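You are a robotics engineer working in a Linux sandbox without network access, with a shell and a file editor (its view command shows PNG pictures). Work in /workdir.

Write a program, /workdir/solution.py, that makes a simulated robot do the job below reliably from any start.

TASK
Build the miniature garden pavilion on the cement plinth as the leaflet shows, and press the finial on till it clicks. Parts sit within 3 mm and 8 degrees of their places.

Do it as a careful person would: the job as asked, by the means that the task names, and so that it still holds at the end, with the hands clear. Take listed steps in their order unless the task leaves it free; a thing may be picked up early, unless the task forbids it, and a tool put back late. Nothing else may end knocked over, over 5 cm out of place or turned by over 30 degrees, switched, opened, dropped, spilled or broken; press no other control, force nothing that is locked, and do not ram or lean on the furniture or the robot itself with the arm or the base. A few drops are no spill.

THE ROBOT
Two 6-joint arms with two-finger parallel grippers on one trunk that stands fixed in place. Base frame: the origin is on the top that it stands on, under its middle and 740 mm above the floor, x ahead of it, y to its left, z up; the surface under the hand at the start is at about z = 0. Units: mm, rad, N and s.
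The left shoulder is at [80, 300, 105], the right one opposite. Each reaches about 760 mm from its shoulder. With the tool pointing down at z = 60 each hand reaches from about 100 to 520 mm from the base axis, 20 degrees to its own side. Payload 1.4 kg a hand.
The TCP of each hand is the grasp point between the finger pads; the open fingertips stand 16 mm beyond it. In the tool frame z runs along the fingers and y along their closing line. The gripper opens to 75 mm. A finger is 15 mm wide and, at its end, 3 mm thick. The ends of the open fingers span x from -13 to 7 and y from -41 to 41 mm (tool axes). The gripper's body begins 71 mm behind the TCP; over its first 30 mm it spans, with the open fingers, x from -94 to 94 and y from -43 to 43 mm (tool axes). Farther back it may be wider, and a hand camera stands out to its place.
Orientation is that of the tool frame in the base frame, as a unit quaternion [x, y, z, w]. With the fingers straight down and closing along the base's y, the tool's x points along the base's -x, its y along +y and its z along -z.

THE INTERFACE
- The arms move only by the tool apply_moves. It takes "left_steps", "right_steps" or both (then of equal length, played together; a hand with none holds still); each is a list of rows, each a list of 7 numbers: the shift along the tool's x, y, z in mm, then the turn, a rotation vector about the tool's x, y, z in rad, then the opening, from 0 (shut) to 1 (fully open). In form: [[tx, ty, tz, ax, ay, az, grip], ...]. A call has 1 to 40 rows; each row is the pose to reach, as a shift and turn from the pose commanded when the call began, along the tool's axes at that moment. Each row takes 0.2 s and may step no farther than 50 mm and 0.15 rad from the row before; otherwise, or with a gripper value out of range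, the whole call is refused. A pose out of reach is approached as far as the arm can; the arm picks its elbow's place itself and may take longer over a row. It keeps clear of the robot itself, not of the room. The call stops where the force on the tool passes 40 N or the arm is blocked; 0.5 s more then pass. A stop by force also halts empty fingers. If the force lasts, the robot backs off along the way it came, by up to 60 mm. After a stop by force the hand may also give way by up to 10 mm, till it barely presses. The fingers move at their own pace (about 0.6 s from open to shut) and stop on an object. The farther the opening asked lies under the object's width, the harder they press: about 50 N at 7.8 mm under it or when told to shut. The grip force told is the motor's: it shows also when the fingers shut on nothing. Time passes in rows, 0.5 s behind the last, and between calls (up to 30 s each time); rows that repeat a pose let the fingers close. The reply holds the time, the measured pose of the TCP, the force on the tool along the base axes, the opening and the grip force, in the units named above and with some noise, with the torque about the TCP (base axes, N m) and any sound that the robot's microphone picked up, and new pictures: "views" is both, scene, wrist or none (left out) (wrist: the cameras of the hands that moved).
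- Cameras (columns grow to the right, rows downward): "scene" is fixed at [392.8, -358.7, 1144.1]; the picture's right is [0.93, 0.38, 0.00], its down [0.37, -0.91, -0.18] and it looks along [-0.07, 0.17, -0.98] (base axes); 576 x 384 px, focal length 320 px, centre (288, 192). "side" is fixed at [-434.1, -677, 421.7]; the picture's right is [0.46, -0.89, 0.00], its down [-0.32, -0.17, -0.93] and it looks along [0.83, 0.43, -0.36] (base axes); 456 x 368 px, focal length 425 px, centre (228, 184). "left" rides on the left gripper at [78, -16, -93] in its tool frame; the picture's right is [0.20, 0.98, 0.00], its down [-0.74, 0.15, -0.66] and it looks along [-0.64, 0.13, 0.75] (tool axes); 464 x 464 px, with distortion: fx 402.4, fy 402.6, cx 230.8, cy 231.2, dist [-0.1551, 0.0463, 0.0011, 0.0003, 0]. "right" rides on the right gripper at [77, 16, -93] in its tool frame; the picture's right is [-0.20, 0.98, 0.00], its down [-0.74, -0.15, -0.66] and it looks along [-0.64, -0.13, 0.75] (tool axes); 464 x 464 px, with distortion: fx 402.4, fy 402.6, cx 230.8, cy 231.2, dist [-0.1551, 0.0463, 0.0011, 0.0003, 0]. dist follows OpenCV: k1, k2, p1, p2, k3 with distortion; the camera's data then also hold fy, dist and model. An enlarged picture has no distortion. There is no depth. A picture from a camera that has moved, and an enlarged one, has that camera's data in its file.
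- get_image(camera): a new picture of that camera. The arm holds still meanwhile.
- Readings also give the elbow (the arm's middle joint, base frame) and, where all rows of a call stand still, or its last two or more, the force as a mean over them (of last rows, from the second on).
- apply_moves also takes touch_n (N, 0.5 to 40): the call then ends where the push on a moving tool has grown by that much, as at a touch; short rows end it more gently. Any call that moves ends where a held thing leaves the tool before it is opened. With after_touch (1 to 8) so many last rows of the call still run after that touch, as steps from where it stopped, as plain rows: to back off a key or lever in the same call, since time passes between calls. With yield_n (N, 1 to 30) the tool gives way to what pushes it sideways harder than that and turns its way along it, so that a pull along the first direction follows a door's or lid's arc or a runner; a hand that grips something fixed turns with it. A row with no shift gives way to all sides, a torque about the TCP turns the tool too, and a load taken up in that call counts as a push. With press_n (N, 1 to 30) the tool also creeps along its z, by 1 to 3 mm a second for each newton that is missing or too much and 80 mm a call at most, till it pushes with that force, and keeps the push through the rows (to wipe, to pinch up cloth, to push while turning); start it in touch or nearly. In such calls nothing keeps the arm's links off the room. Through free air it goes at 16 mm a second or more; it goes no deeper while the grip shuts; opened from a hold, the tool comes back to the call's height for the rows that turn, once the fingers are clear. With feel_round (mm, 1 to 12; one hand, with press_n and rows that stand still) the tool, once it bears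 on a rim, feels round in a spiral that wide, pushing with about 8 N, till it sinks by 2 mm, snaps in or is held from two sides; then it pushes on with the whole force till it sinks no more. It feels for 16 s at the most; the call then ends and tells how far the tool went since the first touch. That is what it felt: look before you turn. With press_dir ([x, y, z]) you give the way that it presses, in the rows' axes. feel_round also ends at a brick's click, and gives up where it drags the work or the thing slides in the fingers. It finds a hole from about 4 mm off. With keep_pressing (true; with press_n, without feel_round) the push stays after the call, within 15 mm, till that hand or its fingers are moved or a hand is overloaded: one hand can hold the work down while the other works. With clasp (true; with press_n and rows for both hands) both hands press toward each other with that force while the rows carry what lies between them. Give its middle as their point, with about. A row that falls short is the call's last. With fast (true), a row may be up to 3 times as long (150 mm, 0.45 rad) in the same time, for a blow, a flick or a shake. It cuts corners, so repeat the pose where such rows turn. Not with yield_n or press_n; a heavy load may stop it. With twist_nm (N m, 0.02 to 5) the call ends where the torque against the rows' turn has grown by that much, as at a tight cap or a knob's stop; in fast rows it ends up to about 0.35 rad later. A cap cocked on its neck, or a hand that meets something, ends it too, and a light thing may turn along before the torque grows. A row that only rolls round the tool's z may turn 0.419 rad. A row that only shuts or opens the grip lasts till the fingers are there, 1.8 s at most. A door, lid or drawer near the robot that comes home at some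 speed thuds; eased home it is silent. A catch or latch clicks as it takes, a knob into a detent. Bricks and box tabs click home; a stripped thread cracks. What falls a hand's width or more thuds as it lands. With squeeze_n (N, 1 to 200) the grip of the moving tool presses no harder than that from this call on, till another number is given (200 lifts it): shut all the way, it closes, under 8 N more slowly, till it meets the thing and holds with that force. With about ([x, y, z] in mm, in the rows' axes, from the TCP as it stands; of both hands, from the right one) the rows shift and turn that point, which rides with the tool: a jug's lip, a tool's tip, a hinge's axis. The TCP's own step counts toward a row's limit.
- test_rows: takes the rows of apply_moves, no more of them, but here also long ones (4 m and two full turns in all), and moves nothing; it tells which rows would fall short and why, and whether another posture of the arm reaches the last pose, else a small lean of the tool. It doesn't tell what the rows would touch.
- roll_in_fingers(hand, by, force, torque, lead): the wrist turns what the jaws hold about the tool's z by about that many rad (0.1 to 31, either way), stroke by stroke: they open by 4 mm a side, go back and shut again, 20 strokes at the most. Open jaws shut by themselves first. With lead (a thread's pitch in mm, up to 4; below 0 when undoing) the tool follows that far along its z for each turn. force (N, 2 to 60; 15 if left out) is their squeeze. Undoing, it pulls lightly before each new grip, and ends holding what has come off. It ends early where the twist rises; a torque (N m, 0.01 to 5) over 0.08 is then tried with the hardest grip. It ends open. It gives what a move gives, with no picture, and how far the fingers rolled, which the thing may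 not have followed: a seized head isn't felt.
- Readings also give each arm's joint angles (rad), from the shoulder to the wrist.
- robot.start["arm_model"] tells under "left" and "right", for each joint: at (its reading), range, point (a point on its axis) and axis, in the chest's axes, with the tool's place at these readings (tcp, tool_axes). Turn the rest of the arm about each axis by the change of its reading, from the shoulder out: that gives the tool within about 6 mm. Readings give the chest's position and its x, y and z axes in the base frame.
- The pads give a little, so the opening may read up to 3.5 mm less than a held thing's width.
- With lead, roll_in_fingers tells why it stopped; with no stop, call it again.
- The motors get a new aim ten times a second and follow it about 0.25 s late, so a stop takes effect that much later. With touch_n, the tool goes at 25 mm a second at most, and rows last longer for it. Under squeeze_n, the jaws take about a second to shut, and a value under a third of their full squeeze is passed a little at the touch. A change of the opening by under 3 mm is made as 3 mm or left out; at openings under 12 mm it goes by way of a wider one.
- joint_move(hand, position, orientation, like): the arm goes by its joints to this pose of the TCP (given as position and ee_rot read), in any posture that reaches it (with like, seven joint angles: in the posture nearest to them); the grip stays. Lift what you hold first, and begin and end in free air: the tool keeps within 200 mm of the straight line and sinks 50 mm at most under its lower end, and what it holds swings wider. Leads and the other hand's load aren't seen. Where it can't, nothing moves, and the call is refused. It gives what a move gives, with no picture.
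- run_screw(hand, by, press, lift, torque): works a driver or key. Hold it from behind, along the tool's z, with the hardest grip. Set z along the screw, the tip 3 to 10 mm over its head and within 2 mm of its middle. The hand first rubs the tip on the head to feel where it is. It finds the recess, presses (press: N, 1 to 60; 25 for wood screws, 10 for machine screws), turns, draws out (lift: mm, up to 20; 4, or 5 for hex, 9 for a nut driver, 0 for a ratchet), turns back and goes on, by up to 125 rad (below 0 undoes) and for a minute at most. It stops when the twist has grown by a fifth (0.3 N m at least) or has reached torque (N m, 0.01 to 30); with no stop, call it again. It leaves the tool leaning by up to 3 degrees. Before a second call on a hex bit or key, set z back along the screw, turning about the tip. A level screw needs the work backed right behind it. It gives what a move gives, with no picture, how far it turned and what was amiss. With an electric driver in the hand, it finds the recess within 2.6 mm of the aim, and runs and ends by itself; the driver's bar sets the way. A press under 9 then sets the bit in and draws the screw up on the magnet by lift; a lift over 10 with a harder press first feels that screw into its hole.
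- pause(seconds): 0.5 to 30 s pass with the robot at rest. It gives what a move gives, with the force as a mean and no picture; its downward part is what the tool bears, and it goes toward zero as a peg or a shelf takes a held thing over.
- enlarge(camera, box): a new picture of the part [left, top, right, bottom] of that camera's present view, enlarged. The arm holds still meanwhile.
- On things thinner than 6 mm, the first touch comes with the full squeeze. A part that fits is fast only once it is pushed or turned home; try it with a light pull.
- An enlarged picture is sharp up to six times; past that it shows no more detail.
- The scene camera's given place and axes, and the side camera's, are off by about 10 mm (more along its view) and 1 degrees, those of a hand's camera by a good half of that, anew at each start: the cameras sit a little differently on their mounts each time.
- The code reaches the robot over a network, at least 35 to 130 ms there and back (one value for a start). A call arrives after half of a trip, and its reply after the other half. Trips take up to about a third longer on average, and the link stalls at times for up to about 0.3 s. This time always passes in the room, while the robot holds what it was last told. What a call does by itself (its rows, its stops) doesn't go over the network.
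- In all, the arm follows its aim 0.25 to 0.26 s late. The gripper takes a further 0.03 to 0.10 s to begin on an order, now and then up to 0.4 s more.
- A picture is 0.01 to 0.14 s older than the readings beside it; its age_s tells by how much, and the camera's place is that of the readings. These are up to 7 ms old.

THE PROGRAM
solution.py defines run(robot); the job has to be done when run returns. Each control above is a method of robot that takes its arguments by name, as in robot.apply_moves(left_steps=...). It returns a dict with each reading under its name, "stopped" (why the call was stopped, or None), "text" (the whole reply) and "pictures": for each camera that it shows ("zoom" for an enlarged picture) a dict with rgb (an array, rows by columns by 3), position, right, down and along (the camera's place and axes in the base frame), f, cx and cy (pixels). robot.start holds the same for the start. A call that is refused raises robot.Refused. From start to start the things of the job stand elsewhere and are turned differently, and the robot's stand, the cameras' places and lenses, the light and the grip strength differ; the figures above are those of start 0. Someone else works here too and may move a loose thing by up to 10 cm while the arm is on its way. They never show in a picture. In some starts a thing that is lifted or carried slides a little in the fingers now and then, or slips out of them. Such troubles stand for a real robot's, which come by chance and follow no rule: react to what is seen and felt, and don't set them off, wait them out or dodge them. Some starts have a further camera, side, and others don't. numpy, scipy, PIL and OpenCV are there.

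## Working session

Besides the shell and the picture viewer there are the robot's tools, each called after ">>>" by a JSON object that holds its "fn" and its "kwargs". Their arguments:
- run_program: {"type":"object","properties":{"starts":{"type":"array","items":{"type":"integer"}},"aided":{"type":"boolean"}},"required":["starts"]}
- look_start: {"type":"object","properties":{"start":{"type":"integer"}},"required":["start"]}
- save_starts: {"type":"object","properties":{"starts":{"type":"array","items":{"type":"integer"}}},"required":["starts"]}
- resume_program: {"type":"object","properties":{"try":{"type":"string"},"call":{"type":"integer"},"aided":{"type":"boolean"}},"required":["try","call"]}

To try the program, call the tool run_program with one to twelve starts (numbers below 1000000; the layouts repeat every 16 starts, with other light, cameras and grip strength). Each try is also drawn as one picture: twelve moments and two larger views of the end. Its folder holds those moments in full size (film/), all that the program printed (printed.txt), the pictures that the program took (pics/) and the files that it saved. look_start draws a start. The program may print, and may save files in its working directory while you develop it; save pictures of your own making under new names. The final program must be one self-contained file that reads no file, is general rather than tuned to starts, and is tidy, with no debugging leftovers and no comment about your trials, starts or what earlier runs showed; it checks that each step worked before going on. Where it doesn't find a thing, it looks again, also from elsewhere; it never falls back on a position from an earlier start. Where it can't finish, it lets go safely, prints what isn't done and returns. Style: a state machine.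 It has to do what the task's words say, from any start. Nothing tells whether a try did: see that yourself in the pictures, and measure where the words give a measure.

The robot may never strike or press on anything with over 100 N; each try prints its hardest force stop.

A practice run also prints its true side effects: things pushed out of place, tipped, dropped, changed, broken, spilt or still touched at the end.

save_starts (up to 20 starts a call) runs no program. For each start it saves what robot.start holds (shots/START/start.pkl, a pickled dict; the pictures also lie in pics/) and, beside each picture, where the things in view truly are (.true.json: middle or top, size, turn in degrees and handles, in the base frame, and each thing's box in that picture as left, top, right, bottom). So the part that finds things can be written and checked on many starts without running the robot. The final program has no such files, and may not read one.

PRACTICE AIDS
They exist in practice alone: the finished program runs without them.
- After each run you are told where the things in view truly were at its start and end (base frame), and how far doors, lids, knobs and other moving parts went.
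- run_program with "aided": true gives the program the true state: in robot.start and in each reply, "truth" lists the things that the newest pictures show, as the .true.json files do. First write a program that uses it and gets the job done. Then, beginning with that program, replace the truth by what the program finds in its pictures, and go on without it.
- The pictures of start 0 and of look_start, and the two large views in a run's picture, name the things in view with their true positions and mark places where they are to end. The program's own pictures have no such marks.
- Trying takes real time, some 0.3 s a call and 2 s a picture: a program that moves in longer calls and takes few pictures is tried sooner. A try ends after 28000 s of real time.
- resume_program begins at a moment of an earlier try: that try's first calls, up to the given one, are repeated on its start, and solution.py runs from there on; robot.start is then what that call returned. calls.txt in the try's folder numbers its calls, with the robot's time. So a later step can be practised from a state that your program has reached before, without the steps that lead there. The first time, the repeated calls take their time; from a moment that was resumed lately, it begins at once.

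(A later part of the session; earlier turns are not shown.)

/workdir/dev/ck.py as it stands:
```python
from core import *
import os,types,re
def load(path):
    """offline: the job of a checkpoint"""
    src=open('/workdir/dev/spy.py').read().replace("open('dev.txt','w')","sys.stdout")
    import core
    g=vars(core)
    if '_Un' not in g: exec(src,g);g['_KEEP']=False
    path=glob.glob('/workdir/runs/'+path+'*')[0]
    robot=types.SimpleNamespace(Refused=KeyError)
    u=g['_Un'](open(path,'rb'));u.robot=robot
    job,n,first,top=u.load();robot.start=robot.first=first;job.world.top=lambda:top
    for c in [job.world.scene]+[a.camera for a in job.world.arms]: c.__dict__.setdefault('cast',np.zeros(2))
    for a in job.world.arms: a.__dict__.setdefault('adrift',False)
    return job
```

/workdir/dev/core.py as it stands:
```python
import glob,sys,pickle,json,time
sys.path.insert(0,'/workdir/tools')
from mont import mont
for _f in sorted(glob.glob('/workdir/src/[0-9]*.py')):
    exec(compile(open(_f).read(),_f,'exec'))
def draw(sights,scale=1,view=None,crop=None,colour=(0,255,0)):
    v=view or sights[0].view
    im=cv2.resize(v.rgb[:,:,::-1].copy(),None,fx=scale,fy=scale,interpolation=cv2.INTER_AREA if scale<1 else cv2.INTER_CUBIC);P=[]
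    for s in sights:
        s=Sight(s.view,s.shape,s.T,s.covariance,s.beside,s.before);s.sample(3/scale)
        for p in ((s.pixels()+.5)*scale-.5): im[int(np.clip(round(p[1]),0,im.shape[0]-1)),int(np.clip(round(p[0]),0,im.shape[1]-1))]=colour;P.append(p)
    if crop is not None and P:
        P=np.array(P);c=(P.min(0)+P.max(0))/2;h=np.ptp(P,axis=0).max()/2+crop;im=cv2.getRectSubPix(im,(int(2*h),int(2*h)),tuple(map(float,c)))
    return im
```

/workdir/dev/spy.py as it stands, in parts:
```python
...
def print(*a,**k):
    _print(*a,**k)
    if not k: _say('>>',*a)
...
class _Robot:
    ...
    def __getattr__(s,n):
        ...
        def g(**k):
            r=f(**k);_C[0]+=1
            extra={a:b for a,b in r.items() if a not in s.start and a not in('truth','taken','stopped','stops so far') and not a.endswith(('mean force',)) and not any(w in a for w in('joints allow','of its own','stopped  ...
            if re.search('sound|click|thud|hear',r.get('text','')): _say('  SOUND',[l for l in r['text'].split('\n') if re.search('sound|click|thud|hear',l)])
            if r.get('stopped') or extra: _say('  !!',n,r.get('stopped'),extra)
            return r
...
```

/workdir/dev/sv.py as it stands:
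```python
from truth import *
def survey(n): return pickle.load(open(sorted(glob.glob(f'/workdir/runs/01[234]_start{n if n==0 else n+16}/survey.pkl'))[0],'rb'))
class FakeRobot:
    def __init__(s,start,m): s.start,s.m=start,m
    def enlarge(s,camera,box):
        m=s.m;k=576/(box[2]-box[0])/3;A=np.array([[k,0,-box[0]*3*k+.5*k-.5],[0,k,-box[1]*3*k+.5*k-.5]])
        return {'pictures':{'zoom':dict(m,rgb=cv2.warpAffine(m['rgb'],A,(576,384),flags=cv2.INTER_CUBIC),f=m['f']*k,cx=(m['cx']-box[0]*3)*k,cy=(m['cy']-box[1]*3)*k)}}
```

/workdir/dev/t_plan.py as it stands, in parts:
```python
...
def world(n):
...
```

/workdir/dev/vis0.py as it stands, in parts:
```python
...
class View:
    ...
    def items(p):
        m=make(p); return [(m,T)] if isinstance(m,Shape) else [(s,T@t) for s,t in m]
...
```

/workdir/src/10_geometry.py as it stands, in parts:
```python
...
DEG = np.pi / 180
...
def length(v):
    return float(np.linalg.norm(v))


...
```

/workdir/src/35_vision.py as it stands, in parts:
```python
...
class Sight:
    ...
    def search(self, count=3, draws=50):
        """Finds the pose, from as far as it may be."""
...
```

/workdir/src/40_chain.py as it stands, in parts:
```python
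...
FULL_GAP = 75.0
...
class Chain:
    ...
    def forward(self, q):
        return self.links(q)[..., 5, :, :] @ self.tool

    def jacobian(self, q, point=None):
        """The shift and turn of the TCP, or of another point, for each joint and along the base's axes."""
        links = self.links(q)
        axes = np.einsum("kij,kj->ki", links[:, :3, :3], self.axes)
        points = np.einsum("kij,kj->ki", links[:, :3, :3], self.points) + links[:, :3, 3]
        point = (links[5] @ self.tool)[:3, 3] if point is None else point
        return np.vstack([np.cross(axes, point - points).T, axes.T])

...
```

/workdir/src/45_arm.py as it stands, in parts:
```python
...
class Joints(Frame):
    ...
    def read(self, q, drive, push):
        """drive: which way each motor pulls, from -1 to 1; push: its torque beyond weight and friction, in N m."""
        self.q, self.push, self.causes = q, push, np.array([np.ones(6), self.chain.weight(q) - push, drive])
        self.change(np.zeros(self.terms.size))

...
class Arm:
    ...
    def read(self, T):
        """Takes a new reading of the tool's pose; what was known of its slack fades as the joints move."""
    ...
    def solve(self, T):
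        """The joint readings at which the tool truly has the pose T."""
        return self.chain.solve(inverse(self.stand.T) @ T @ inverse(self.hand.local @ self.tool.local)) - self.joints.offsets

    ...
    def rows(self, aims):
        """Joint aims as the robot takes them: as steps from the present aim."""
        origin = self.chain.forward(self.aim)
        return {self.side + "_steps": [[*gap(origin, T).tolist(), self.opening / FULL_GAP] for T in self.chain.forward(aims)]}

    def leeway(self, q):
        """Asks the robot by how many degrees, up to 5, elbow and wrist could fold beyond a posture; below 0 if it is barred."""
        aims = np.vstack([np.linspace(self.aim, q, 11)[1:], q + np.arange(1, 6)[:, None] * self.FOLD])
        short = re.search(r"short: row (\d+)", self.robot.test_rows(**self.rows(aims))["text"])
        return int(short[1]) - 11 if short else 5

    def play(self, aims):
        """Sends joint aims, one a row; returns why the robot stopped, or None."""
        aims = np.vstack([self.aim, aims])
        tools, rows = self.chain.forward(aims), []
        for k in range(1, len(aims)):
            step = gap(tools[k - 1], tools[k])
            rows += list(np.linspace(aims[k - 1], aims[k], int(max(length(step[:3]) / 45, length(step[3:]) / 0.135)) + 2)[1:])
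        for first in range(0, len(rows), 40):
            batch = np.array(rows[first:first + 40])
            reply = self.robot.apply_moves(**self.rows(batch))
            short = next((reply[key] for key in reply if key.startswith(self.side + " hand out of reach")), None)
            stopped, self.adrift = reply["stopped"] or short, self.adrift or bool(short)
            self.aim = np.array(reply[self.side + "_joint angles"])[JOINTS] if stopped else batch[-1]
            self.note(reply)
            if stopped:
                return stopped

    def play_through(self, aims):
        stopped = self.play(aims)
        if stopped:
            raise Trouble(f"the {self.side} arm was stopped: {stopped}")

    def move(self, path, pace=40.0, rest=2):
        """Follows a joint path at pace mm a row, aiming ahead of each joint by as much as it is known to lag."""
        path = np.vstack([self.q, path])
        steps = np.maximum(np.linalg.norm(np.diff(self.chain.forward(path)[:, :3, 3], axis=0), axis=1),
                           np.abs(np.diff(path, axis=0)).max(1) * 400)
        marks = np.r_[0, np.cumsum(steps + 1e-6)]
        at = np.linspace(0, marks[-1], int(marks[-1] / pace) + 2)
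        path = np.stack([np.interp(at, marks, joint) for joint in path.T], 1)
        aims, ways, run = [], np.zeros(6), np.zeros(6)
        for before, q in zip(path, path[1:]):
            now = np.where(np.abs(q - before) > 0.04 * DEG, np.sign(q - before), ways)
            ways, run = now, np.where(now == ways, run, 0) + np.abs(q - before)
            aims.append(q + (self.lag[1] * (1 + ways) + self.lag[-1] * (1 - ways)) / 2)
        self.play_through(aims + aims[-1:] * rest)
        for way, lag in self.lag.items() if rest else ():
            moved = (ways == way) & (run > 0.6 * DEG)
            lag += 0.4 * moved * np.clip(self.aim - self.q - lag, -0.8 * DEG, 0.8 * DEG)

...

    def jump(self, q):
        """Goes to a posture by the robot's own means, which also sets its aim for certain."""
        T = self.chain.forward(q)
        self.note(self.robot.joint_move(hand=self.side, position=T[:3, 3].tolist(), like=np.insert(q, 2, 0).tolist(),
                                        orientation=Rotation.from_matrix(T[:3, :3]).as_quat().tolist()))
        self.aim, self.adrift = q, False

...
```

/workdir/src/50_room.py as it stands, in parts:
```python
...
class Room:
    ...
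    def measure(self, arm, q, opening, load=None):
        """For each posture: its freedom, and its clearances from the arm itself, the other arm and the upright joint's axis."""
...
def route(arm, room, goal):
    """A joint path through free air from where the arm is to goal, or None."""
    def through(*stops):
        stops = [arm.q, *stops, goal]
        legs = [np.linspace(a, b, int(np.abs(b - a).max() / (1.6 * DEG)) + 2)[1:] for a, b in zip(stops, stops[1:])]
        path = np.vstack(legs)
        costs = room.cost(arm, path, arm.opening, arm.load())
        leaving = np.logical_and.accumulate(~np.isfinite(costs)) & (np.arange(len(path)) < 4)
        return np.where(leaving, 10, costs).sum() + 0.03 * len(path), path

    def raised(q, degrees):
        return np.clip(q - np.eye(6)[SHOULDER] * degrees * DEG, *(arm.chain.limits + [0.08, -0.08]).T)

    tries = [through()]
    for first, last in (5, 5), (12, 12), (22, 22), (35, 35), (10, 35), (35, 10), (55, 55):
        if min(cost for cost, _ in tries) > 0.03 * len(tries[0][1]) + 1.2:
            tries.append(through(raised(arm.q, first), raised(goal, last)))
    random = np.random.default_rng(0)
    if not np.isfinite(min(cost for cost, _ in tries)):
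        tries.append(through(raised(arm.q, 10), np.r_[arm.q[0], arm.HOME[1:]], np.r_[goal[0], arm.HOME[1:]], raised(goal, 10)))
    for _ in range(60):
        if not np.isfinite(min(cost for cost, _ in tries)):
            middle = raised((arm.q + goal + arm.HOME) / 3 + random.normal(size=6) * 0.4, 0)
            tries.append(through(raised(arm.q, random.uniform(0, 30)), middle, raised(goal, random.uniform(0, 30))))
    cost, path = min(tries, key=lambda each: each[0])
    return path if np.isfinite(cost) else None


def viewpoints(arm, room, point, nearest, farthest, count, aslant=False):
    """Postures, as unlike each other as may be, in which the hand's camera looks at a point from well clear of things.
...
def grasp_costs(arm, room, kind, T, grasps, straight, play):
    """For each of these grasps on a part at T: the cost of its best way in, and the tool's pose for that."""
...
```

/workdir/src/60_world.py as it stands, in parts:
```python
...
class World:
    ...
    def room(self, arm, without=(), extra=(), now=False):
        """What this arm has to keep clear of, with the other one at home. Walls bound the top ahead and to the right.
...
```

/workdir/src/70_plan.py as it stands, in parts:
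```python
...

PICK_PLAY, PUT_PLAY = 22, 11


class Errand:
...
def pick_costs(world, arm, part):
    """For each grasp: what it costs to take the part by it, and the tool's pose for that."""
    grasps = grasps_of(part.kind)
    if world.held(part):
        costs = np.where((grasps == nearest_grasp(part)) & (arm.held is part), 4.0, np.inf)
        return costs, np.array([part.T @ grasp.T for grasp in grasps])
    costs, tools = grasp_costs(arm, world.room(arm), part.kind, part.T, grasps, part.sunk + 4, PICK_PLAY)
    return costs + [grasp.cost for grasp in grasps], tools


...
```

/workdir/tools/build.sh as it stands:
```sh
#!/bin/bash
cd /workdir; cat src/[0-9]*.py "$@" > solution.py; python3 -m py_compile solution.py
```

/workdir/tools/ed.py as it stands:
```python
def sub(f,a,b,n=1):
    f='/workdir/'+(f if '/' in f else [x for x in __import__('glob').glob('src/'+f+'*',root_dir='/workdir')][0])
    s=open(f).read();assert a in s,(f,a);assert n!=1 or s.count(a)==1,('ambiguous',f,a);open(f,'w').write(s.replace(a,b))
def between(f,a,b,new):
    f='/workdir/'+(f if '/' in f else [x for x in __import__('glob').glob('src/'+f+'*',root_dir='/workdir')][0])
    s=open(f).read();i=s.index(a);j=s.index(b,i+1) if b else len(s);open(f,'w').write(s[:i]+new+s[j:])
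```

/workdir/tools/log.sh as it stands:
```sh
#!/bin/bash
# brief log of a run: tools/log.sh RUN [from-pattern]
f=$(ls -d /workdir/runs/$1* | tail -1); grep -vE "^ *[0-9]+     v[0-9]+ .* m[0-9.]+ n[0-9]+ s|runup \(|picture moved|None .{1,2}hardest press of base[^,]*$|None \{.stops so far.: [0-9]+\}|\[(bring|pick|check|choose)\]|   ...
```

```bash
cd /workdir; PYTHONPATH=tools python3 - <<'E'
from ed import *
between('45','    def leeway(self, q):','    def play(self','''    def leeway(self, q):
        """Asks the robot by how many degrees, up to 5, elbow and wrist could fold beyond a posture."""
        aims = np.vstack([np.linspace(self.aim, q, 11)[1:], q + np.arange(1, 6)[:, None] * self.FOLD])
        short = re.search(r"short: row ([\\d, ]+)", self.robot.test_rows(**self.rows(aims))["text"])
        barred = [int(row) - 10 for row in re.findall(r"\\d+", short[1])] if short else []
        return min([max(degrees - 1, 0) for degrees in barred if degrees >= 0], default=5)

''')
between('45','    def move(self, path','    def jump','''    def lead(self, path, pace):
        """Aims for a joint path at pace mm a row, each ahead of its joint by as much as that is known to lag;
        and which way each joint moves last, or 0 if that is hardly at all."""
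        path = np.vstack([self.q, path])
        steps = np.maximum(np.linalg.norm(np.diff(self.chain.forward(path)[:, :3, 3], axis=0), axis=1),
                           np.abs(np.diff(path, axis=0)).max(1) * 400)
        marks = np.r_[0, np.cumsum(steps + 1e-6)]
        at = np.linspace(0, marks[-1], int(marks[-1] / pace) + 2)
        path = np.stack([np.interp(at, marks, joint) for joint in path.T], 1)
        aims, ways, run = [], np.zeros(6), np.zeros(6)
        for before, q in zip(path, path[1:]):
            now = np.where(np.abs(q - before) > 0.04 * DEG, np.sign(q - before), ways)
            ways, run = now, np.where(now == ways, run, 0) + np.abs(q - before)
            aims.append(q + (self.lag[1] * (1 + ways) + self.lag[-1] * (1 - ways)) / 2)
        return aims, ways * (run > 0.6 * DEG)

    def move(self, path, pace=40.0, rest=2):
        """Follows a joint path; if it rests for some rows at the end, it learns how far the joints lag."""
        aims, ways = self.lead(path, pace)
        self.play_through(aims + aims[-1:] * rest)
        for way, lag in self.lag.items() if rest else ():
            lag += 0.4 * (ways == way) * np.clip(self.aim - self.q - lag, -0.8 * DEG, 0.8 * DEG)

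    def run_up(self, goal):
        """Comes to a posture with all joints from the same side each time, so that their lag repeats and is learnt."""
        J = self.chain.jacobian(goal)[:3]
        backs = np.array([(a, -1.3, b, c, d, 1) for a in (-0.7, 0.7) for b in (-1, 1) for c in (-1, 1) for d in (-1, 1)]) * DEG
        shifts = backs @ J.T
        back = backs[(np.linalg.norm(shifts[:, :2], axis=1) + 3 * np.maximum(7 - shifts[:, 2], 0)).argmin()]
        aims, aim = self.lead([goal + back], 6)[0], goal + np.where(back < 0, self.lag[1], self.lag[-1])
        self.play_through(aims + aims[-1:] * 3 + [aim + back * part for part in (0.75, 0.5, 0.25, 0, 0, 0, 0, 0)])
        for lag in self.lag.values():
            lag += 0.4 * np.clip(goal - self.q, -0.8 * DEG, 0.8 * DEG)

''')
sub('70','''    costs, tools = grasp_costs(arm, world.room(arm), part.kind, part.T, grasps, part.sunk + 4, PICK_PLAY)
''','''    room = world.room(arm)
    room.cramped[0] = 36
    costs, tools = grasp_costs(arm, room, part.kind, part.T, grasps, part.sunk + 4, PICK_PLAY)
    for k in np.flatnonzero(np.isfinite(costs)):
        q = arm.solve(tools[k])
        if room.measure(arm, q, FULL_GAP)[1][0] < 16:
            costs[k] += LEEWAY_COSTS[arm.leeway(q)]
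''')
sub('70','''    """For each grasp: what it costs to take the part by it, and the tool's pose for that."""''','''    """For each grasp: what it costs to take the part by it, and the tool's pose for that.
    Close to the arm's own base, the robot is asked what it allows."""''')
sub('70','''PICK_PLAY, PUT_PLAY = 22, 11
''','''PICK_PLAY, PUT_PLAY = 22, 11
LEEWAY_COSTS = np.inf, np.inf, 3, 1.5, 0.5, 0
''')
sub('50','''    tries = [through()]
''','''    room.cramped[0] = max(room.cramped[0], 10 - room.measure(arm, goal, arm.opening, arm.load())[1][0])
    tries = [through()]
''')
sub('dev/sv.py','''    def enlarge(''','''    def test_rows(s,**k): return {'text':'short: row 13, 14'}
    def enlarge(''')
sub('dev/spy.py',"if r.get('stopped') or extra:","if n!='test_rows' and (r.get('stopped') or extra):")
E
cd dev; python3 t_plan.py 10 14 & python3 t_plan.py 7 3; wait; cat > t_cal.py <<'E'
from ck import *
j=load('030_start62/ck0366_calibrate');w=j.world;arm=w.arms[0]
for a in w.arms: a.aim=a.HOME.copy();a.read(a.chain.forward(a.HOME))
marks = sorted((thing for thing in w.things[1:5] if thing.known), key=lambda thing: length(thing.middle - arm.chain.base))
for t in range(555,600,8):
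  arm.reply['t']=t
  for m,c in (marks[0],4),(marks[1],3):
    for q in viewpoints(arm,w.room(arm,now=True),m.middle,250,350,c):
        t0=time.time();p=route(arm,w.room(arm,now=True),q);print(p is not None and len(p),end=' ')
        if p is not None: arm.aim=q;arm.read(arm.chain.forward(q))
  print()
E
python3 t_cal.py
```

```text
10 bloc:l20/8 stoo:l20/5d4 stoo:l20/5d4 tabl:l20/6 post:l30/8 post:l30/8 post:l-10/9 post:l0/12 scre:l30/7 rail:*** rail:l-20/10d30 fram:l20/7 roof:l30/7 roof:l30/9 fini:l90/9 17s
7 bloc:l30/8 stoo:r10/5d4 tabl:r-10/10 stoo:r20/5d4 post:r30/8 post:r30/8 post:r40/8 post:r50/9 scre:r40/7 rail:r40/7 rail:r40/8 fram:l30/9 roof:r30/7 roof:r30/8 fini:r100/22:r90/9 20s
14 bloc:r20/7 stoo:r20/5d4 tabl:r10/6 stoo:r10/7d4 post:r30/8 post:r30/8 post:r30/8 post:l-10/15:r20/8 scre:r30/7 rail:*** rail:r20/7 fram:r30/9 roof:r30/7 roof:r40/7 fini:r60/10 18s
3 bloc:r20/12:l20/7 tabl:r20/6 stoo:l40/6d4 stoo:l20/5d4 post:l20/8 post:l0/8 post:l10/11 post:l10/11 scre:l30/7 rail:l20/6 rail:l20/7 fram:l0/7 roof:r40/7 roof:r40/8 fini:r60/10 18s
81 145 35 72 23 55 28 
73 28 33 29 70 65 29 
91 148 219 201 29 46 72 
125 128 52 57 40 45 78 
29 232 160 64 34 41 71 
111 126 143 38 53 50 76 
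```

```bash
cd /workdir; tools/build.sh dev/spy.py; cp -r src old/src_036
```

```text
(no output)
```

>>> {"fn": "run_program", "kwargs": {"starts": [78,67,65,66]}}

```text
start 78: the program ran to its end; ended at 164 s after 100 calls; force stops 0; side effects: none; picture: runs/036_start78/film.png
truly, at the start (base frame, mm): cement plinth middle [469.0, -163.0, 15.0], turned 6.0 degrees; step block middle [303.0, -31.0, 10.0], turned -43.0 degrees; miniature table middle [312.0, -281.0, 19.0], turned 58.0 degrees; drum stool middle [230.0, -381.0, 13.0], turned 0.0 degrees; drum stool middle [347.0, -437.0, 13.0], turned 9.0 degrees; grooved post middle [141.0, 237.0, 56.0], turned -83.0 degrees; grooved post middle [149.0, 178.0, 56.0], turned -83.0 degrees; grooved post middle [156.0, 118.0, 56.0], turned -83.0 degrees; grooved post middle [163.0, 59.0, 56.0], turned -83.0 degrees; low railing middle [195.0, 209.0, 22.0], turned -83.0 degrees; low railing middle [209.0, 99.0, 22.0], turned -83.0 degrees; lattice screen middle [244.0, 159.0, 41.0], turned -83.0 degrees; beam frame middle [414.0, 139.0, 6.0], turned 70.0 degrees; large roof middle [562.0, -413.0, 32.0], turned -51.0 degrees; small roof middle [252.0, -134.0, 25.0], turned 5.0 degrees; finial middle [320.0, -505.0, 7.0], turned 40.0 degrees
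truly, at the end (base frame, mm): cement plinth middle [469.0, -163.0, 15.0], turned 6.0 degrees; step block middle [357.0, 2.0, 10.0], turned -29.0 degrees; miniature table middle [312.0, -281.0, 19.0], turned 58.0 degrees; drum stool middle [230.0, -381.0, 13.0], turned 0.0 degrees; drum stool middle [347.0, -437.0, 13.0], turned 9.0 degrees; grooved post middle [141.0, 237.0, 56.0], turned -83.0 degrees; grooved post middle [149.0, 178.0, 56.0], turned -83.0 degrees; grooved post middle [156.0, 118.0, 56.0], turned -83.0 degrees; grooved post middle [163.0, 59.0, 56.0], turned -83.0 degrees; low railing middle [195.0, 209.0, 22.0], turned -83.0 degrees; low railing middle [209.0, 99.0, 22.0], turned -83.0 degrees; lattice screen middle [244.0, 159.0, 41.0], turned -83.0 degrees; beam frame middle [414.0, 139.0, 6.0], turned 70.0 degrees; large roof middle [562.0, -413.0, 32.0], turned -51.0 degrees; small roof middle [252.0, -134.0, 25.0], turned 5.0 degrees; finial middle [320.0, -505.0, 7.0], turned 40.0 degrees
reach: the step block is not under the fingers
Not put in place: step block, drum stool, drum stool, miniature table, grooved post, grooved post, grooved post, grooved post, lattice screen, low railing, low railing, beam frame, large roof, small roof, finial

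start 67: the program ran to its end; ended at 563 s after 300 calls; force stops 0; side effects: none; picture: runs/036_start67/film.png
truly, at the start (base frame, mm): cement plinth middle [302.0, 85.0, 15.0], turned -88.0 degrees; step block middle [464.0, 14.0, 10.0], turned 109.0 degrees; miniature table middle [353.0, -84.0, 19.0], turned -114.0 degrees; drum stool middle [119.0, -145.0, 13.0], turned 121.0 degrees; drum stool middle [250.0, -199.0, 13.0], turned -37.0 degrees; grooved post middle [194.0, 448.0, 56.0], turned -92.0 degrees; grooved post middle [191.0, 388.0, 56.0], turned -92.0 degrees; grooved post middle [189.0, 328.0, 56.0], turned -92.0 degrees; grooved post middle [187.0, 268.0, 56.0], turned -92.0 degrees; low railing middle [242.0, 412.0, 22.0], turned -92.0 degrees; low railing middle [238.0, 302.0, 22.0], turned -92.0 degrees; lattice screen middle [282.0, 355.0, 41.0], turned -92.0 degrees; beam frame middle [391.0, 264.0, 6.0], turned -90.0 degrees; large roof middle [499.0, -172.0, 32.0], turned 31.0 degrees; small roof middle [393.0, -402.0, 25.0], turned 146.0 degrees; finial middle [267.0, -100.0, 7.0], turned -83.0 degrees
truly, at the end (base frame, mm): cement plinth middle [232.0, 106.0, 15.0], turned -91.0 degrees; step block middle [160.0, 107.0, 17.0], turned -91.0 degrees; miniature table middle [251.0, 106.0, 37.0], turned -93.0 degrees; drum stool middle [233.0, 136.0, 31.0], turned 171.0 degrees; drum stool middle [250.0, -199.0, 13.0], turned -37.0 degrees; grooved post middle [194.0, 448.0, 56.0], turned -92.0 degrees; grooved post middle [191.0, 388.0, 56.0], turned -92.0 degrees; grooved post middle [189.0, 328.0, 56.0], turned -92.0 degrees; grooved post middle [187.0, 268.0, 56.0], turned -92.0 degrees; low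 railing middle [242.0, 412.0, 22.0], turned -92.0 degrees; low railing middle [238.0, 302.0, 22.0], turned -92.0 degrees; lattice screen middle [282.0, 355.0, 41.0], turned -92.0 degrees; beam frame middle [391.0, 264.0, 6.0], turned -90.0 degrees; large roof middle [499.0, -172.0, 32.0], turned 31.0 degrees; small roof middle [393.0, -402.0, 25.0], turned 146.0 degrees; finial middle [267.0, -100.0, 7.0], turned -83.0 degrees
pick: the step block is not where it was
The step block is in its place.
The drum stool is in its place.
The miniature table is in its place.
pick: there is no free way for the left arm
survey: there is no free way for the left arm
survey: there is no free way for the left arm
survey: there is no free way for the left arm
survey: there is no free way for the left arm
survey: there is no free way for the left arm
survey: there is no free way for the left arm
survey: there is no free way for the left arm
survey: there is no free way for the left arm
survey: there is no free way for the left arm
survey: there is no free way for the left arm
survey: there is no free way for the left arm
survey: there is no free way for the left arm
put_away: there is no free way for the left arm
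put_away: there is no free way for the left arm
put_away: there is no free way for the left arm
put_away: there is no free way for the left arm
put_away: there is no free way for the left arm
put_away: there is no free way for the left arm
Not put in place: drum stool, grooved post, grooved post, grooved post, grooved post, lattice screen, low railing, low railing, beam frame, large roof, small roof, finial

start 65: the program ran to its end; ended at 1936 s after 1304 calls; force stops 0; side effects: hut screen is still touched; picture: runs/036_start65/film.png
truly, at the start (base frame, mm): cement plinth middle [190.0, -91.0, 15.0], turned -91.0 degrees; step block middle [353.0, -373.0, 10.0], turned 19.0 degrees; miniature table middle [296.0, 41.0, 19.0], turned -15.0 degrees; drum stool middle [644.0, -73.0, 13.0], turned 149.0 degrees; drum stool middle [539.0, -352.0, 13.0], turned -121.0 degrees; grooved post middle [218.0, 298.0, 56.0], turned -94.0 degrees; grooved post middle [214.0, 238.0, 56.0], turned -94.0 degrees; grooved post middle [210.0, 178.0, 56.0], turned -94.0 degrees; grooved post middle [206.0, 118.0, 56.0], turned -94.0 degrees; low railing middle [266.0, 260.0, 22.0], turned -94.0 degrees; low railing middle [258.0, 150.0, 22.0], turned -94.0 degrees; lattice screen middle [304.0, 202.0, 41.0], turned -94.0 degrees; beam frame middle [416.0, 309.0, 6.0], turned -165.0 degrees; large roof middle [427.0, -197.0, 32.0], turned 11.0 degrees; small roof middle [451.0, -358.0, 25.0], turned 10.0 degrees; finial middle [267.0, -324.0, 7.0], turned -25.0 degrees
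truly, at the end (base frame, mm): cement plinth middle [190.0, -91.0, 15.0], turned -91.0 degrees; step block middle [118.0, -89.0, 17.0], turned -91.0 degrees; miniature table middle [209.0, -91.0, 37.0], turned -6.0 degrees; drum stool middle [191.0, -120.0, 31.0], turned 152.0 degrees; drum stool middle [191.0, -62.0, 31.0], turned -62.0 degrees; grooved post middle [156.0, -40.0, 68.0], turned 88.0 degrees; grooved post middle [256.0, -42.0, 68.0], turned 179.0 degrees; grooved post middle [254.0, -142.0, 68.0], turned 179.0 degrees; grooved post middle [154.0, -140.0, 68.0], turned -91.0 degrees; low railing middle [266.0, 260.0, 22.0], turned -94.0 degrees; low railing middle [258.0, 150.0, 22.0], turned -94.0 degrees; lattice screen middle [263.0, 295.0, 526.0], turned -2.0 degrees; beam frame middle [416.0, 309.0, 6.0], turned -165.0 degrees; large roof middle [427.0, -197.0, 32.0], turned 11.0 degrees; small roof middle [451.0, -358.0, 25.0], turned 10.0 degrees; finial middle [267.0, -324.0, 7.0], turned -25.0 degrees
bring: the right arm was stopped: stopped in row 1 (right hand): the held thing left the tool; the commanded pose is now the measured one
The step block is in its place.
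The drum stool is in its place.
The drum stool is in its place.
The miniature table is in its place.
The grooved post is in its place.
The grooved post is in its place.
The grooved post is in its place.
The grooved post is in its place.
withdraw: the lattice screen does not go into its place
withdraw: the lattice screen does not go into its place
withdraw: the lattice screen does not go into its place
withdraw: the lattice screen does not go into its place
withdraw: the lattice screen does not go into its place
withdraw: the lattice screen does not go into its place
withdraw: the lattice screen does not go into its place
Not put in place: lattice screen, low railing, low railing, beam frame, large roof, small roof, finial

start 66: the program ran to its end; ended at 1332 s after 858 calls; force stops 0; side effects: none; picture: runs/036_start66/film.png
truly, at the start (base frame, mm): cement plinth middle [370.0, -185.0, 15.0], turned -95.0 degrees; step block middle [106.0, -116.0, 10.0], turned -173.0 degrees; miniature table middle [214.0, -366.0, 19.0], turned -117.0 degrees; drum stool middle [218.0, -241.0, 13.0], turned 117.0 degrees; drum stool middle [476.0, -627.0, 13.0], turned -148.0 degrees; grooved post middle [259.0, 132.0, 56.0], turned -92.0 degrees; grooved post middle [257.0, 72.0, 56.0], turned -92.0 degrees; grooved post middle [256.0, 12.0, 56.0], turned -92.0 degrees; grooved post middle [254.0, -48.0, 56.0], turned -92.0 degrees; low railing middle [308.0, 96.0, 22.0], turned -92.0 degrees; low railing middle [305.0, -14.0, 22.0], turned -92.0 degrees; lattice screen middle [348.0, 40.0, 41.0], turned -92.0 degrees; beam frame middle [456.0, 96.0, 6.0], turned 168.0 degrees; large roof middle [592.0, -422.0, 32.0], turned 15.0 degrees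; small roof middle [321.0, -388.0, 25.0], turned -162.0 degrees; finial middle [90.0, -554.0, 7.0], turned 118.0 degrees
truly, at the end (base frame, mm): cement plinth middle [370.0, -185.0, 15.0], turned -95.0 degrees; step block middle [298.0, -178.0, 17.0], turned -95.0 degrees; miniature table middle [388.0, -187.0, 37.0], turned -26.0 degrees; drum stool middle [368.0, -214.0, 31.0], turned -136.0 degrees; drum stool middle [374.0, -156.0, 31.0], turned -85.0 degrees; grooved post middle [430.0, -240.0, 68.0], turned 175.0 degrees; grooved post middle [331.0, -231.0, 68.0], turned 175.0 degrees; grooved post middle [340.0, -132.0, 68.0], turned 175.0 degrees; grooved post middle [439.0, -140.0, 68.0], turned 175.0 degrees; low railing middle [380.0, -236.0, 46.0], turned 175.0 degrees; low railing middle [389.0, -136.0, 46.0], turned 175.0 degrees; lattice screen middle [434.0, -190.0, 65.0], turned -95.0 degrees; beam frame middle [385.0, -186.0, 116.0], turned 175.0 degrees; large roof middle [384.0, -186.0, 146.0], turned -5.0 degrees; small roof middle [385.0, -186.0, 196.0], turned 175.0 degrees; finial middle [385.0, -186.0, 225.0], turned 140.0 degrees
The step block is in its place.
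The drum stool is in its place.
The drum stool is in its place.
The miniature table is in its place.
The grooved post is in its place.
The grooved post is in its place.
The grooved post is in its place.
The grooved post is in its place.
The lattice screen is in its place.
The low railing is in its place.
The low railing is in its place.
The beam frame is in its place.
The large roof is in its place.
The small roof is in its place.
The finial is in its place.
The pavilion is built, and the finial has clicked on.
```

```bash
cd /workdir; cut -c1-170 runs/036_start78/dev.txt | grep -v "fingers m" | sed -n '1,200p' | grep -vE "v[0-9]+ (plinth|parts holder|leaflet|large roof|beam frame|small roof) m" | head -150
```

```text
   0 [fold_arms] t=0 call=0
   6 [survey] t=17 call=5
  15    find leaflet True (656.5 350.2 132.5) yaw -93 lean 0
  16    find plinth True (488.0 -134.4 15.0) yaw 5 lean 0
  17    find parts holder True (219.6 171.4 9.0) yaw -84 lean 0
  18    find large roof True (574.5 -401.7 32.0) yaw -52 lean 0
  20    find beam frame True (430.2 152.5 6.0) yaw -20 lean 0
  20    find small roof True (264.6 -120.2 24.5) yaw 4 lean 0
  23     v5 step block m0.86 n147 s1 (-0.0 -0.3 1.0 0.2 0.6 1.7)
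  23    find step block True (316.8 -17.5 10.0) yaw -43 lean 0
  26     v10 miniature table m0.86 n72 s0 (0.4 -0.4 -0.2 0.3 -0.1 -0.4)
  26    find miniature table True (321.8 -268.7 18.5) yaw -8 lean 0
  27     v11 finial m0.58 n59 s3 (0.2 -0.7 0.6 -9.1 -0.0 -1.1)
  27    find finial True (327.2 -493.6 7.1) yaw 40 lean 97
  28     v12 drum stool m0.68 n61 s0 (-0.2 -0.3 0.2 -0.2 -0.2 -0.0)
  28    find drum stool True (239.2 -367.9 12.5) yaw 7 lean 0
  29     v14 drum stool m0.66 n60 s0 (0.2 -0.3 0.2 -0.2 -0.2 0.4)
  29    find drum stool True (355.4 -426.0 12.5) yaw -5 lean 0
  29 [choose] t=25 call=27
  29 [calibrate] t=25 call=27
  31   grip 75.0 75.0
  37      picture moved (0.5 0.8 -0.4 -0.0 0.0 -0.0)
  40   grip 40 40.0
  41      picture moved (0.8 0.7 -0.3 0.0 -0.0 0.1)
  43      picture moved (0.9 0.5 -0.5 -0.0 -0.0 0.0)
  45   offsets (0.25 0.63 0.13 1.30 1.48 -1.53 0.00 0.04 0.04 0.39 0.41 0.40 -0.16 -0.08 -0.03 -0.05 -0.11 -0.07) stand (1.4 0.2 -1.2 -0.0 -1.2 0.0) hand (0.1 -1.0 -0.1 -
  45 [choose] t=72 call=44
  46   errand step block right tilt 20 hold (0.0 7.0 15.5) cost 7.4 drop 0 place (0.0 -87.2 7.0)
  46 [pick] t=72 call=44
  46   grip 68 67.9
  47      picture moved (-1.0 0.2 0.5 0.0 -0.0 0.0)
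  48     v22 step block m0.78 n129 s3 (1.3 -0.4 0.6 -0.0 -0.0 0.1)
  48     v22 step block m0.56 n126 s1 (0.3 1.0 0.9 -0.8 -0.2 0.1)
  48    find step block True (302.3 -28.2 10.0) yaw 137 lean 0
  48 [choose] t=77 call=47
  49   errand step block right tilt 10 hold (0.0 7.0 15.5) cost 7.4 drop 0 place (0.0 -87.2 7.0)
  49 [pick] t=77 call=47
  49   grip 68 67.9
  51     v23 step block False m0.44 n131 (1.00 0.94)
  51     v23 step block m0.85 n152 s0 (0.1 0.2 0.3 -0.3 -0.1 -0.3)
  51    find step block True (296.5 -33.7 10.0) yaw -43 lean 0
  51 [choose] t=81 call=50
  51   errand step block right tilt 20 hold (0.0 7.0 15.5) cost 7.4 drop 0 place (0.0 -87.2 7.0)
  51 [pick] t=81 call=50
  52   grip 68 67.9
  53     v24 step block m0.81 n128 s1 (-0.5 -0.6 0.2 -0.0 0.0 0.3)
  53     v24 step block m0.57 n135 s0 (-0.2 -0.0 0.7 0.1 0.0 -0.2)
  53    find step block True (305.4 -23.6 10.0) yaw 137 lean 0
  53 [choose] t=84 call=53
  53   errand step block right tilt 10 hold (0.0 7.0 15.5) cost 7.4 drop 0 place (0.0 -87.2 7.0)
  53 [pick] t=84 call=53
  54   grip 68 67.9
  55     v25 step block m0.62 n128 s0 (0.1 -0.2 0.3 -0.0 -0.0 0.1)
  55     v25 step block m0.86 n134 s0 (-0.2 -0.3 0.2 -0.1 -0.1 0.1)
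  55    find step block True (296.0 -33.8 10.0) yaw -43 lean 0
  55 [choose] t=88 call=56
  55   errand step block right tilt 20 hold (0.0 7.0 15.5) cost 7.4 drop 0 place (0.0 -87.2 7.0)
  55 [pick] t=88 call=56
  56   grip 68 67.9
  57     v26 step block m0.79 n128 s2 (0.7 -0.0 0.5 0.0 -0.0 0.0)
  57     v26 step block m0.77 n128 s11 (2.4 -3.6 0.3 -0.0 -0.2 14.8)
  57    find step block True (296.3 -34.0 10.0) yaw -43 lean 0
  59     v27 step block False m0.10 n190 (1.00 0.00)
  59 >> reach: the step block is not under the fingers
  59 [recover] t=94 call=61
  60 [survey] t=97 call=63
  69     v29 step block False m0.03 n55 (1.00 0.00)
  69     v29 miniature table m0.88 n27 s0 (-0.1 -0.0 -0.0 0.0 0.0 -0.1)
  69     v29 finial False m0.40 n23 (1.00 0.45)
  70     v29 drum stool m0.70 n22 s0 (-0.2 0.2 0.0 -0.0 -0.0 0.7)
  70     v29 drum stool m0.70 n22 s0 (-0.1 0.2 0.0 -0.0 -0.0 0.8)
  71     v30 step block m0.79 n151 s1 (-0.3 0.3 0.8 0.2 0.3 -1.8)
  71    find step block True (350.7 -1.3 10.0) yaw -29 lean 0
  72     v31 finial m0.57 n59 s0 (0.1 -0.2 0.1 -0.1 0.0 -0.0)
  72    find finial True (312.4 -509.4 7.1) yaw 40 lean 97
  72 [choose] t=111 call=77
  72   errand step block right tilt 30 hold (0.0 7.0 15.5) cost 9.2 drop 0 place (0.0 -87.2 7.0)
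  72 [pick] t=111 call=77
  74   grip 68 67.9
  77     v32 step block m0.75 n116 s1 (-0.3 -1.0 0.3 -0.0 0.0 0.0)
  77     v32 step block m0.66 n117 s0 (-0.0 -0.9 0.3 -0.0 -0.0 -0.2)
  77    find step block True (357.4 10.7 10.0) yaw 150 lean 0
  77 [choose] t=127 call=81
  78   errand step block right tilt 0 hold (0.0 7.0 15.5) cost 8.8 drop 0 place (0.0 -87.2 7.0)
  78 [pick] t=127 call=81
  78   grip 68 67.9
  80     v33 step block m0.61 n118 s0 (0.3 0.3 0.2 -0.0 -0.0 0.2)
  80     v33 step block m0.88 n153 s0 (0.1 -0.1 0.1 0.1 -0.2 0.0)
  80    find step block True (350.3 -1.6 10.0) yaw -29 lean 0
  80 [choose] t=133 call=84
  80   errand step block right tilt 30 hold (0.0 7.0 15.5) cost 9.2 drop 0 place (0.0 -87.2 7.0)
  80 [pick] t=133 call=84
  81   grip 68 67.9
  82     v34 step block m0.70 n129 s0 (0.4 -0.3 0.1 -0.0 -0.0 0.1)
  83     v34 step block m0.61 n127 s0 (0.1 -0.5 0.3 0.1 -0.1 -0.3)
  83    find step block True (357.1 10.4 10.0) yaw 150 lean 0
  83 [choose] t=137 call=87
  83   errand step block right tilt 0 hold (0.0 7.0 15.5) cost 8.8 drop 0 place (0.0 -87.2 7.0)
  83 [pick] t=137 call=87
  84   grip 68 67.9
  85     v35 step block m0.55 n120 s1 (-0.6 0.0 0.2 -0.0 0.0 0.1)
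  86     v35 step block m0.89 n155 s0 (-0.4 -0.1 0.1 0.1 -0.1 0.0)
  86    find step block True (350.5 -1.9 10.0) yaw -30 lean 0
  86 [choose] t=143 call=90
  86   errand step block right tilt 30 hold (0.0 7.0 15.5) cost 9.2 drop 0 place (0.0 -87.2 7.0)
  86 [pick] t=143 call=90
  86   grip 68 67.9
  88     v36 step block m0.74 n120 s0 (-0.1 -0.4 0.1 -0.0 0.0 0.0)
  88     v36 step block m0.65 n119 s0 (-0.2 -0.5 0.2 0.1 -0.1 -0.1)
  88    find step block True (357.3 10.2 10.0) yaw 150 lean 0
  88 [choose] t=148 call=93
  89   errand step block right tilt 0 hold (0.0 7.0 15.5) cost 8.8 drop 0 place (0.0 -87.2 7.0)
  89 [pick] t=148 call=93
  89   grip 68 67.9
  91     v37 step block m0.60 n121 s0 (0.0 0.3 0.0 -0.0 -0.0 0.1)
  91     v37 step block m0.89 n157 s0 (-0.3 0.5 -0.1 0.1 -0.1 -0.0)
  91    find step block True (350.4 -2.1 10.0) yaw -30 lean 0
  91 [choose] t=153 call=96
  92   errand step block right tilt 30 hold (0.0 7.0 15.5) cost 9.2 drop 0 place (0.0 -87.2 7.0)
  92 [pick] t=153 call=96
  92   grip 68 67.9
  94     v38 step block m0.74 n113 s0 (0.0 -0.1 0.4 0.0 0.0 0.0)
  95     v38 step block m0.68 n115 s0 (-0.2 -0.4 0.2 0.0 -0.1 -0.1)
  95    find step block True (357.2 10.1 10.0) yaw 150 lean 0
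  95 [choose] t=158 call=99
  95 [put_away] t=158 call=99
  96 [report] t=164 call=100
  96 >> Not put in place: step block, drum stool, drum stool, miniature table, grooved post, grooved post, grooved post, grooved post, lattice screen, low railing, low ra
  96 END 100 calls 15 tries
```

```bash
cd /workdir; tools/log.sh 036_start67 'table is in its' 170 | head -40; grep -n "v[0-9]* plinth" runs/036_start67/dev.txt | cut -c1-120 | awk 'NR%6==0' | head -30
```

```text
 307 >> The miniature table is in its place.
 307 checked (-0.2 -0.1 0.2 -0.1 -0.1 0.0) at (258.2 103.9 36.7)
 309 errand drum stool right tilt 10 hold (0.0 0.0 19.5) cost 7.0 drop 0 place (29.0 -14.0 18.0)
 310 >> pick: there is no free way for the left arm
 310 [recover] t=558 call=298
 311 [survey] t=563 call=300
 312 >> survey: there is no free way for the left arm
 312 [recover] t=563 call=300
 312 [survey] t=563 call=300
 312 >> survey: there is no free way for the left arm
 312 [recover] t=563 call=300
 312 [survey] t=563 call=300
 313 >> survey: there is no free way for the left arm
 313 [recover] t=563 call=300
 313 [survey] t=563 call=300
 314 >> survey: there is no free way for the left arm
 314 [recover] t=563 call=300
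 314 [survey] t=563 call=300
 315 >> survey: there is no free way for the left arm
 315 [recover] t=563 call=300
 315 [survey] t=563 call=300
 316 >> survey: there is no free way for the left arm
 316 [recover] t=563 call=300
 316 [survey] t=563 call=300
 316 >> survey: there is no free way for the left arm
 316 [recover] t=563 call=300
 316 [survey] t=563 call=300
 317 >> survey: there is no free way for the left arm
 317 [recover] t=563 call=300
 317 [survey] t=563 call=300
 318 >> survey: there is no free way for the left arm
 318 [recover] t=563 call=300
 318 [survey] t=563 call=300
 319 >> survey: there is no free way for the left arm
 319 [recover] t=563 call=300
 319 [survey] t=563 call=300
 319 >> survey: there is no free way for the left arm
 319 [recover] t=563 call=300
 319 [survey] t=563 call=300
 320 >> survey: there is no free way for the left arm
51:  42     v17 plinth m0.81 n286 s1 (0.4 1.0 0.2 0.0 0.0 -0.2)
160: 155     v40 plinth False m0.30 n368 (1.00 0.56)
187: 172     v50 plinth m0.93 n212 s0 (-0.1 0.0 -0.1 -0.0 0.0 0.0)
204: 186     v57 plinth m0.87 n549 s1 (-0.1 0.2 0.1 -0.0 0.0 -0.0)
221: 197     v63 plinth m0.88 n465 s4 (-0.2 0.5 0.1 -0.0 0.0 -0.0)
237: 206     v69 plinth m0.88 n392 s1 (0.2 0.2 0.3 0.0 0.0 -0.1)
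273: 240     v82 plinth m0.71 n620 s1 (-0.6 0.0 -0.1 0.0 -0.1 -0.0)
289: 249     v88 plinth m0.69 n591 s0 (-0.0 0.1 -0.1 -0.0 -0.0 -0.0)
322: 270     v99 plinth m0.92 n258 s1 (0.5 -0.2 -0.1 -0.1 0.0 -0.1)
332: 289     v105 plinth m0.81 n335 s7 (0.4 0.4 0.3 -0.0 0.0 -0.0)
348: 297     v111 plinth m0.87 n383 s2 (-0.1 -0.3 0.1 -0.1 0.0 0.0)
361: 304     v117 plinth m0.87 n453 s4 (0.3 0.1 0.2 -0.0 0.0 -0.2)
```

```bash
cd /workdir; wc -l src/*; ls runs | tail -20
```

```text
   106 src/10_geometry.py
   123 src/20_shape.py
   166 src/25_parts.py
    93 src/30_belief.py
   258 src/35_vision.py
   136 src/40_chain.py
   219 src/45_arm.py
   164 src/50_room.py
   331 src/60_world.py
   129 src/70_plan.py
    96 src/75_pull.py
   532 src/80_job.py
  2353 total
028_start13
028_start42
029_start48
029_start54
029_start55
029_start59
030_start48
030_start54
030_start55
030_start56
030_start57
030_start62
031_start0
033_start0
034_start62
035_start42
036_start65
036_start66
036_start67
036_start78
```

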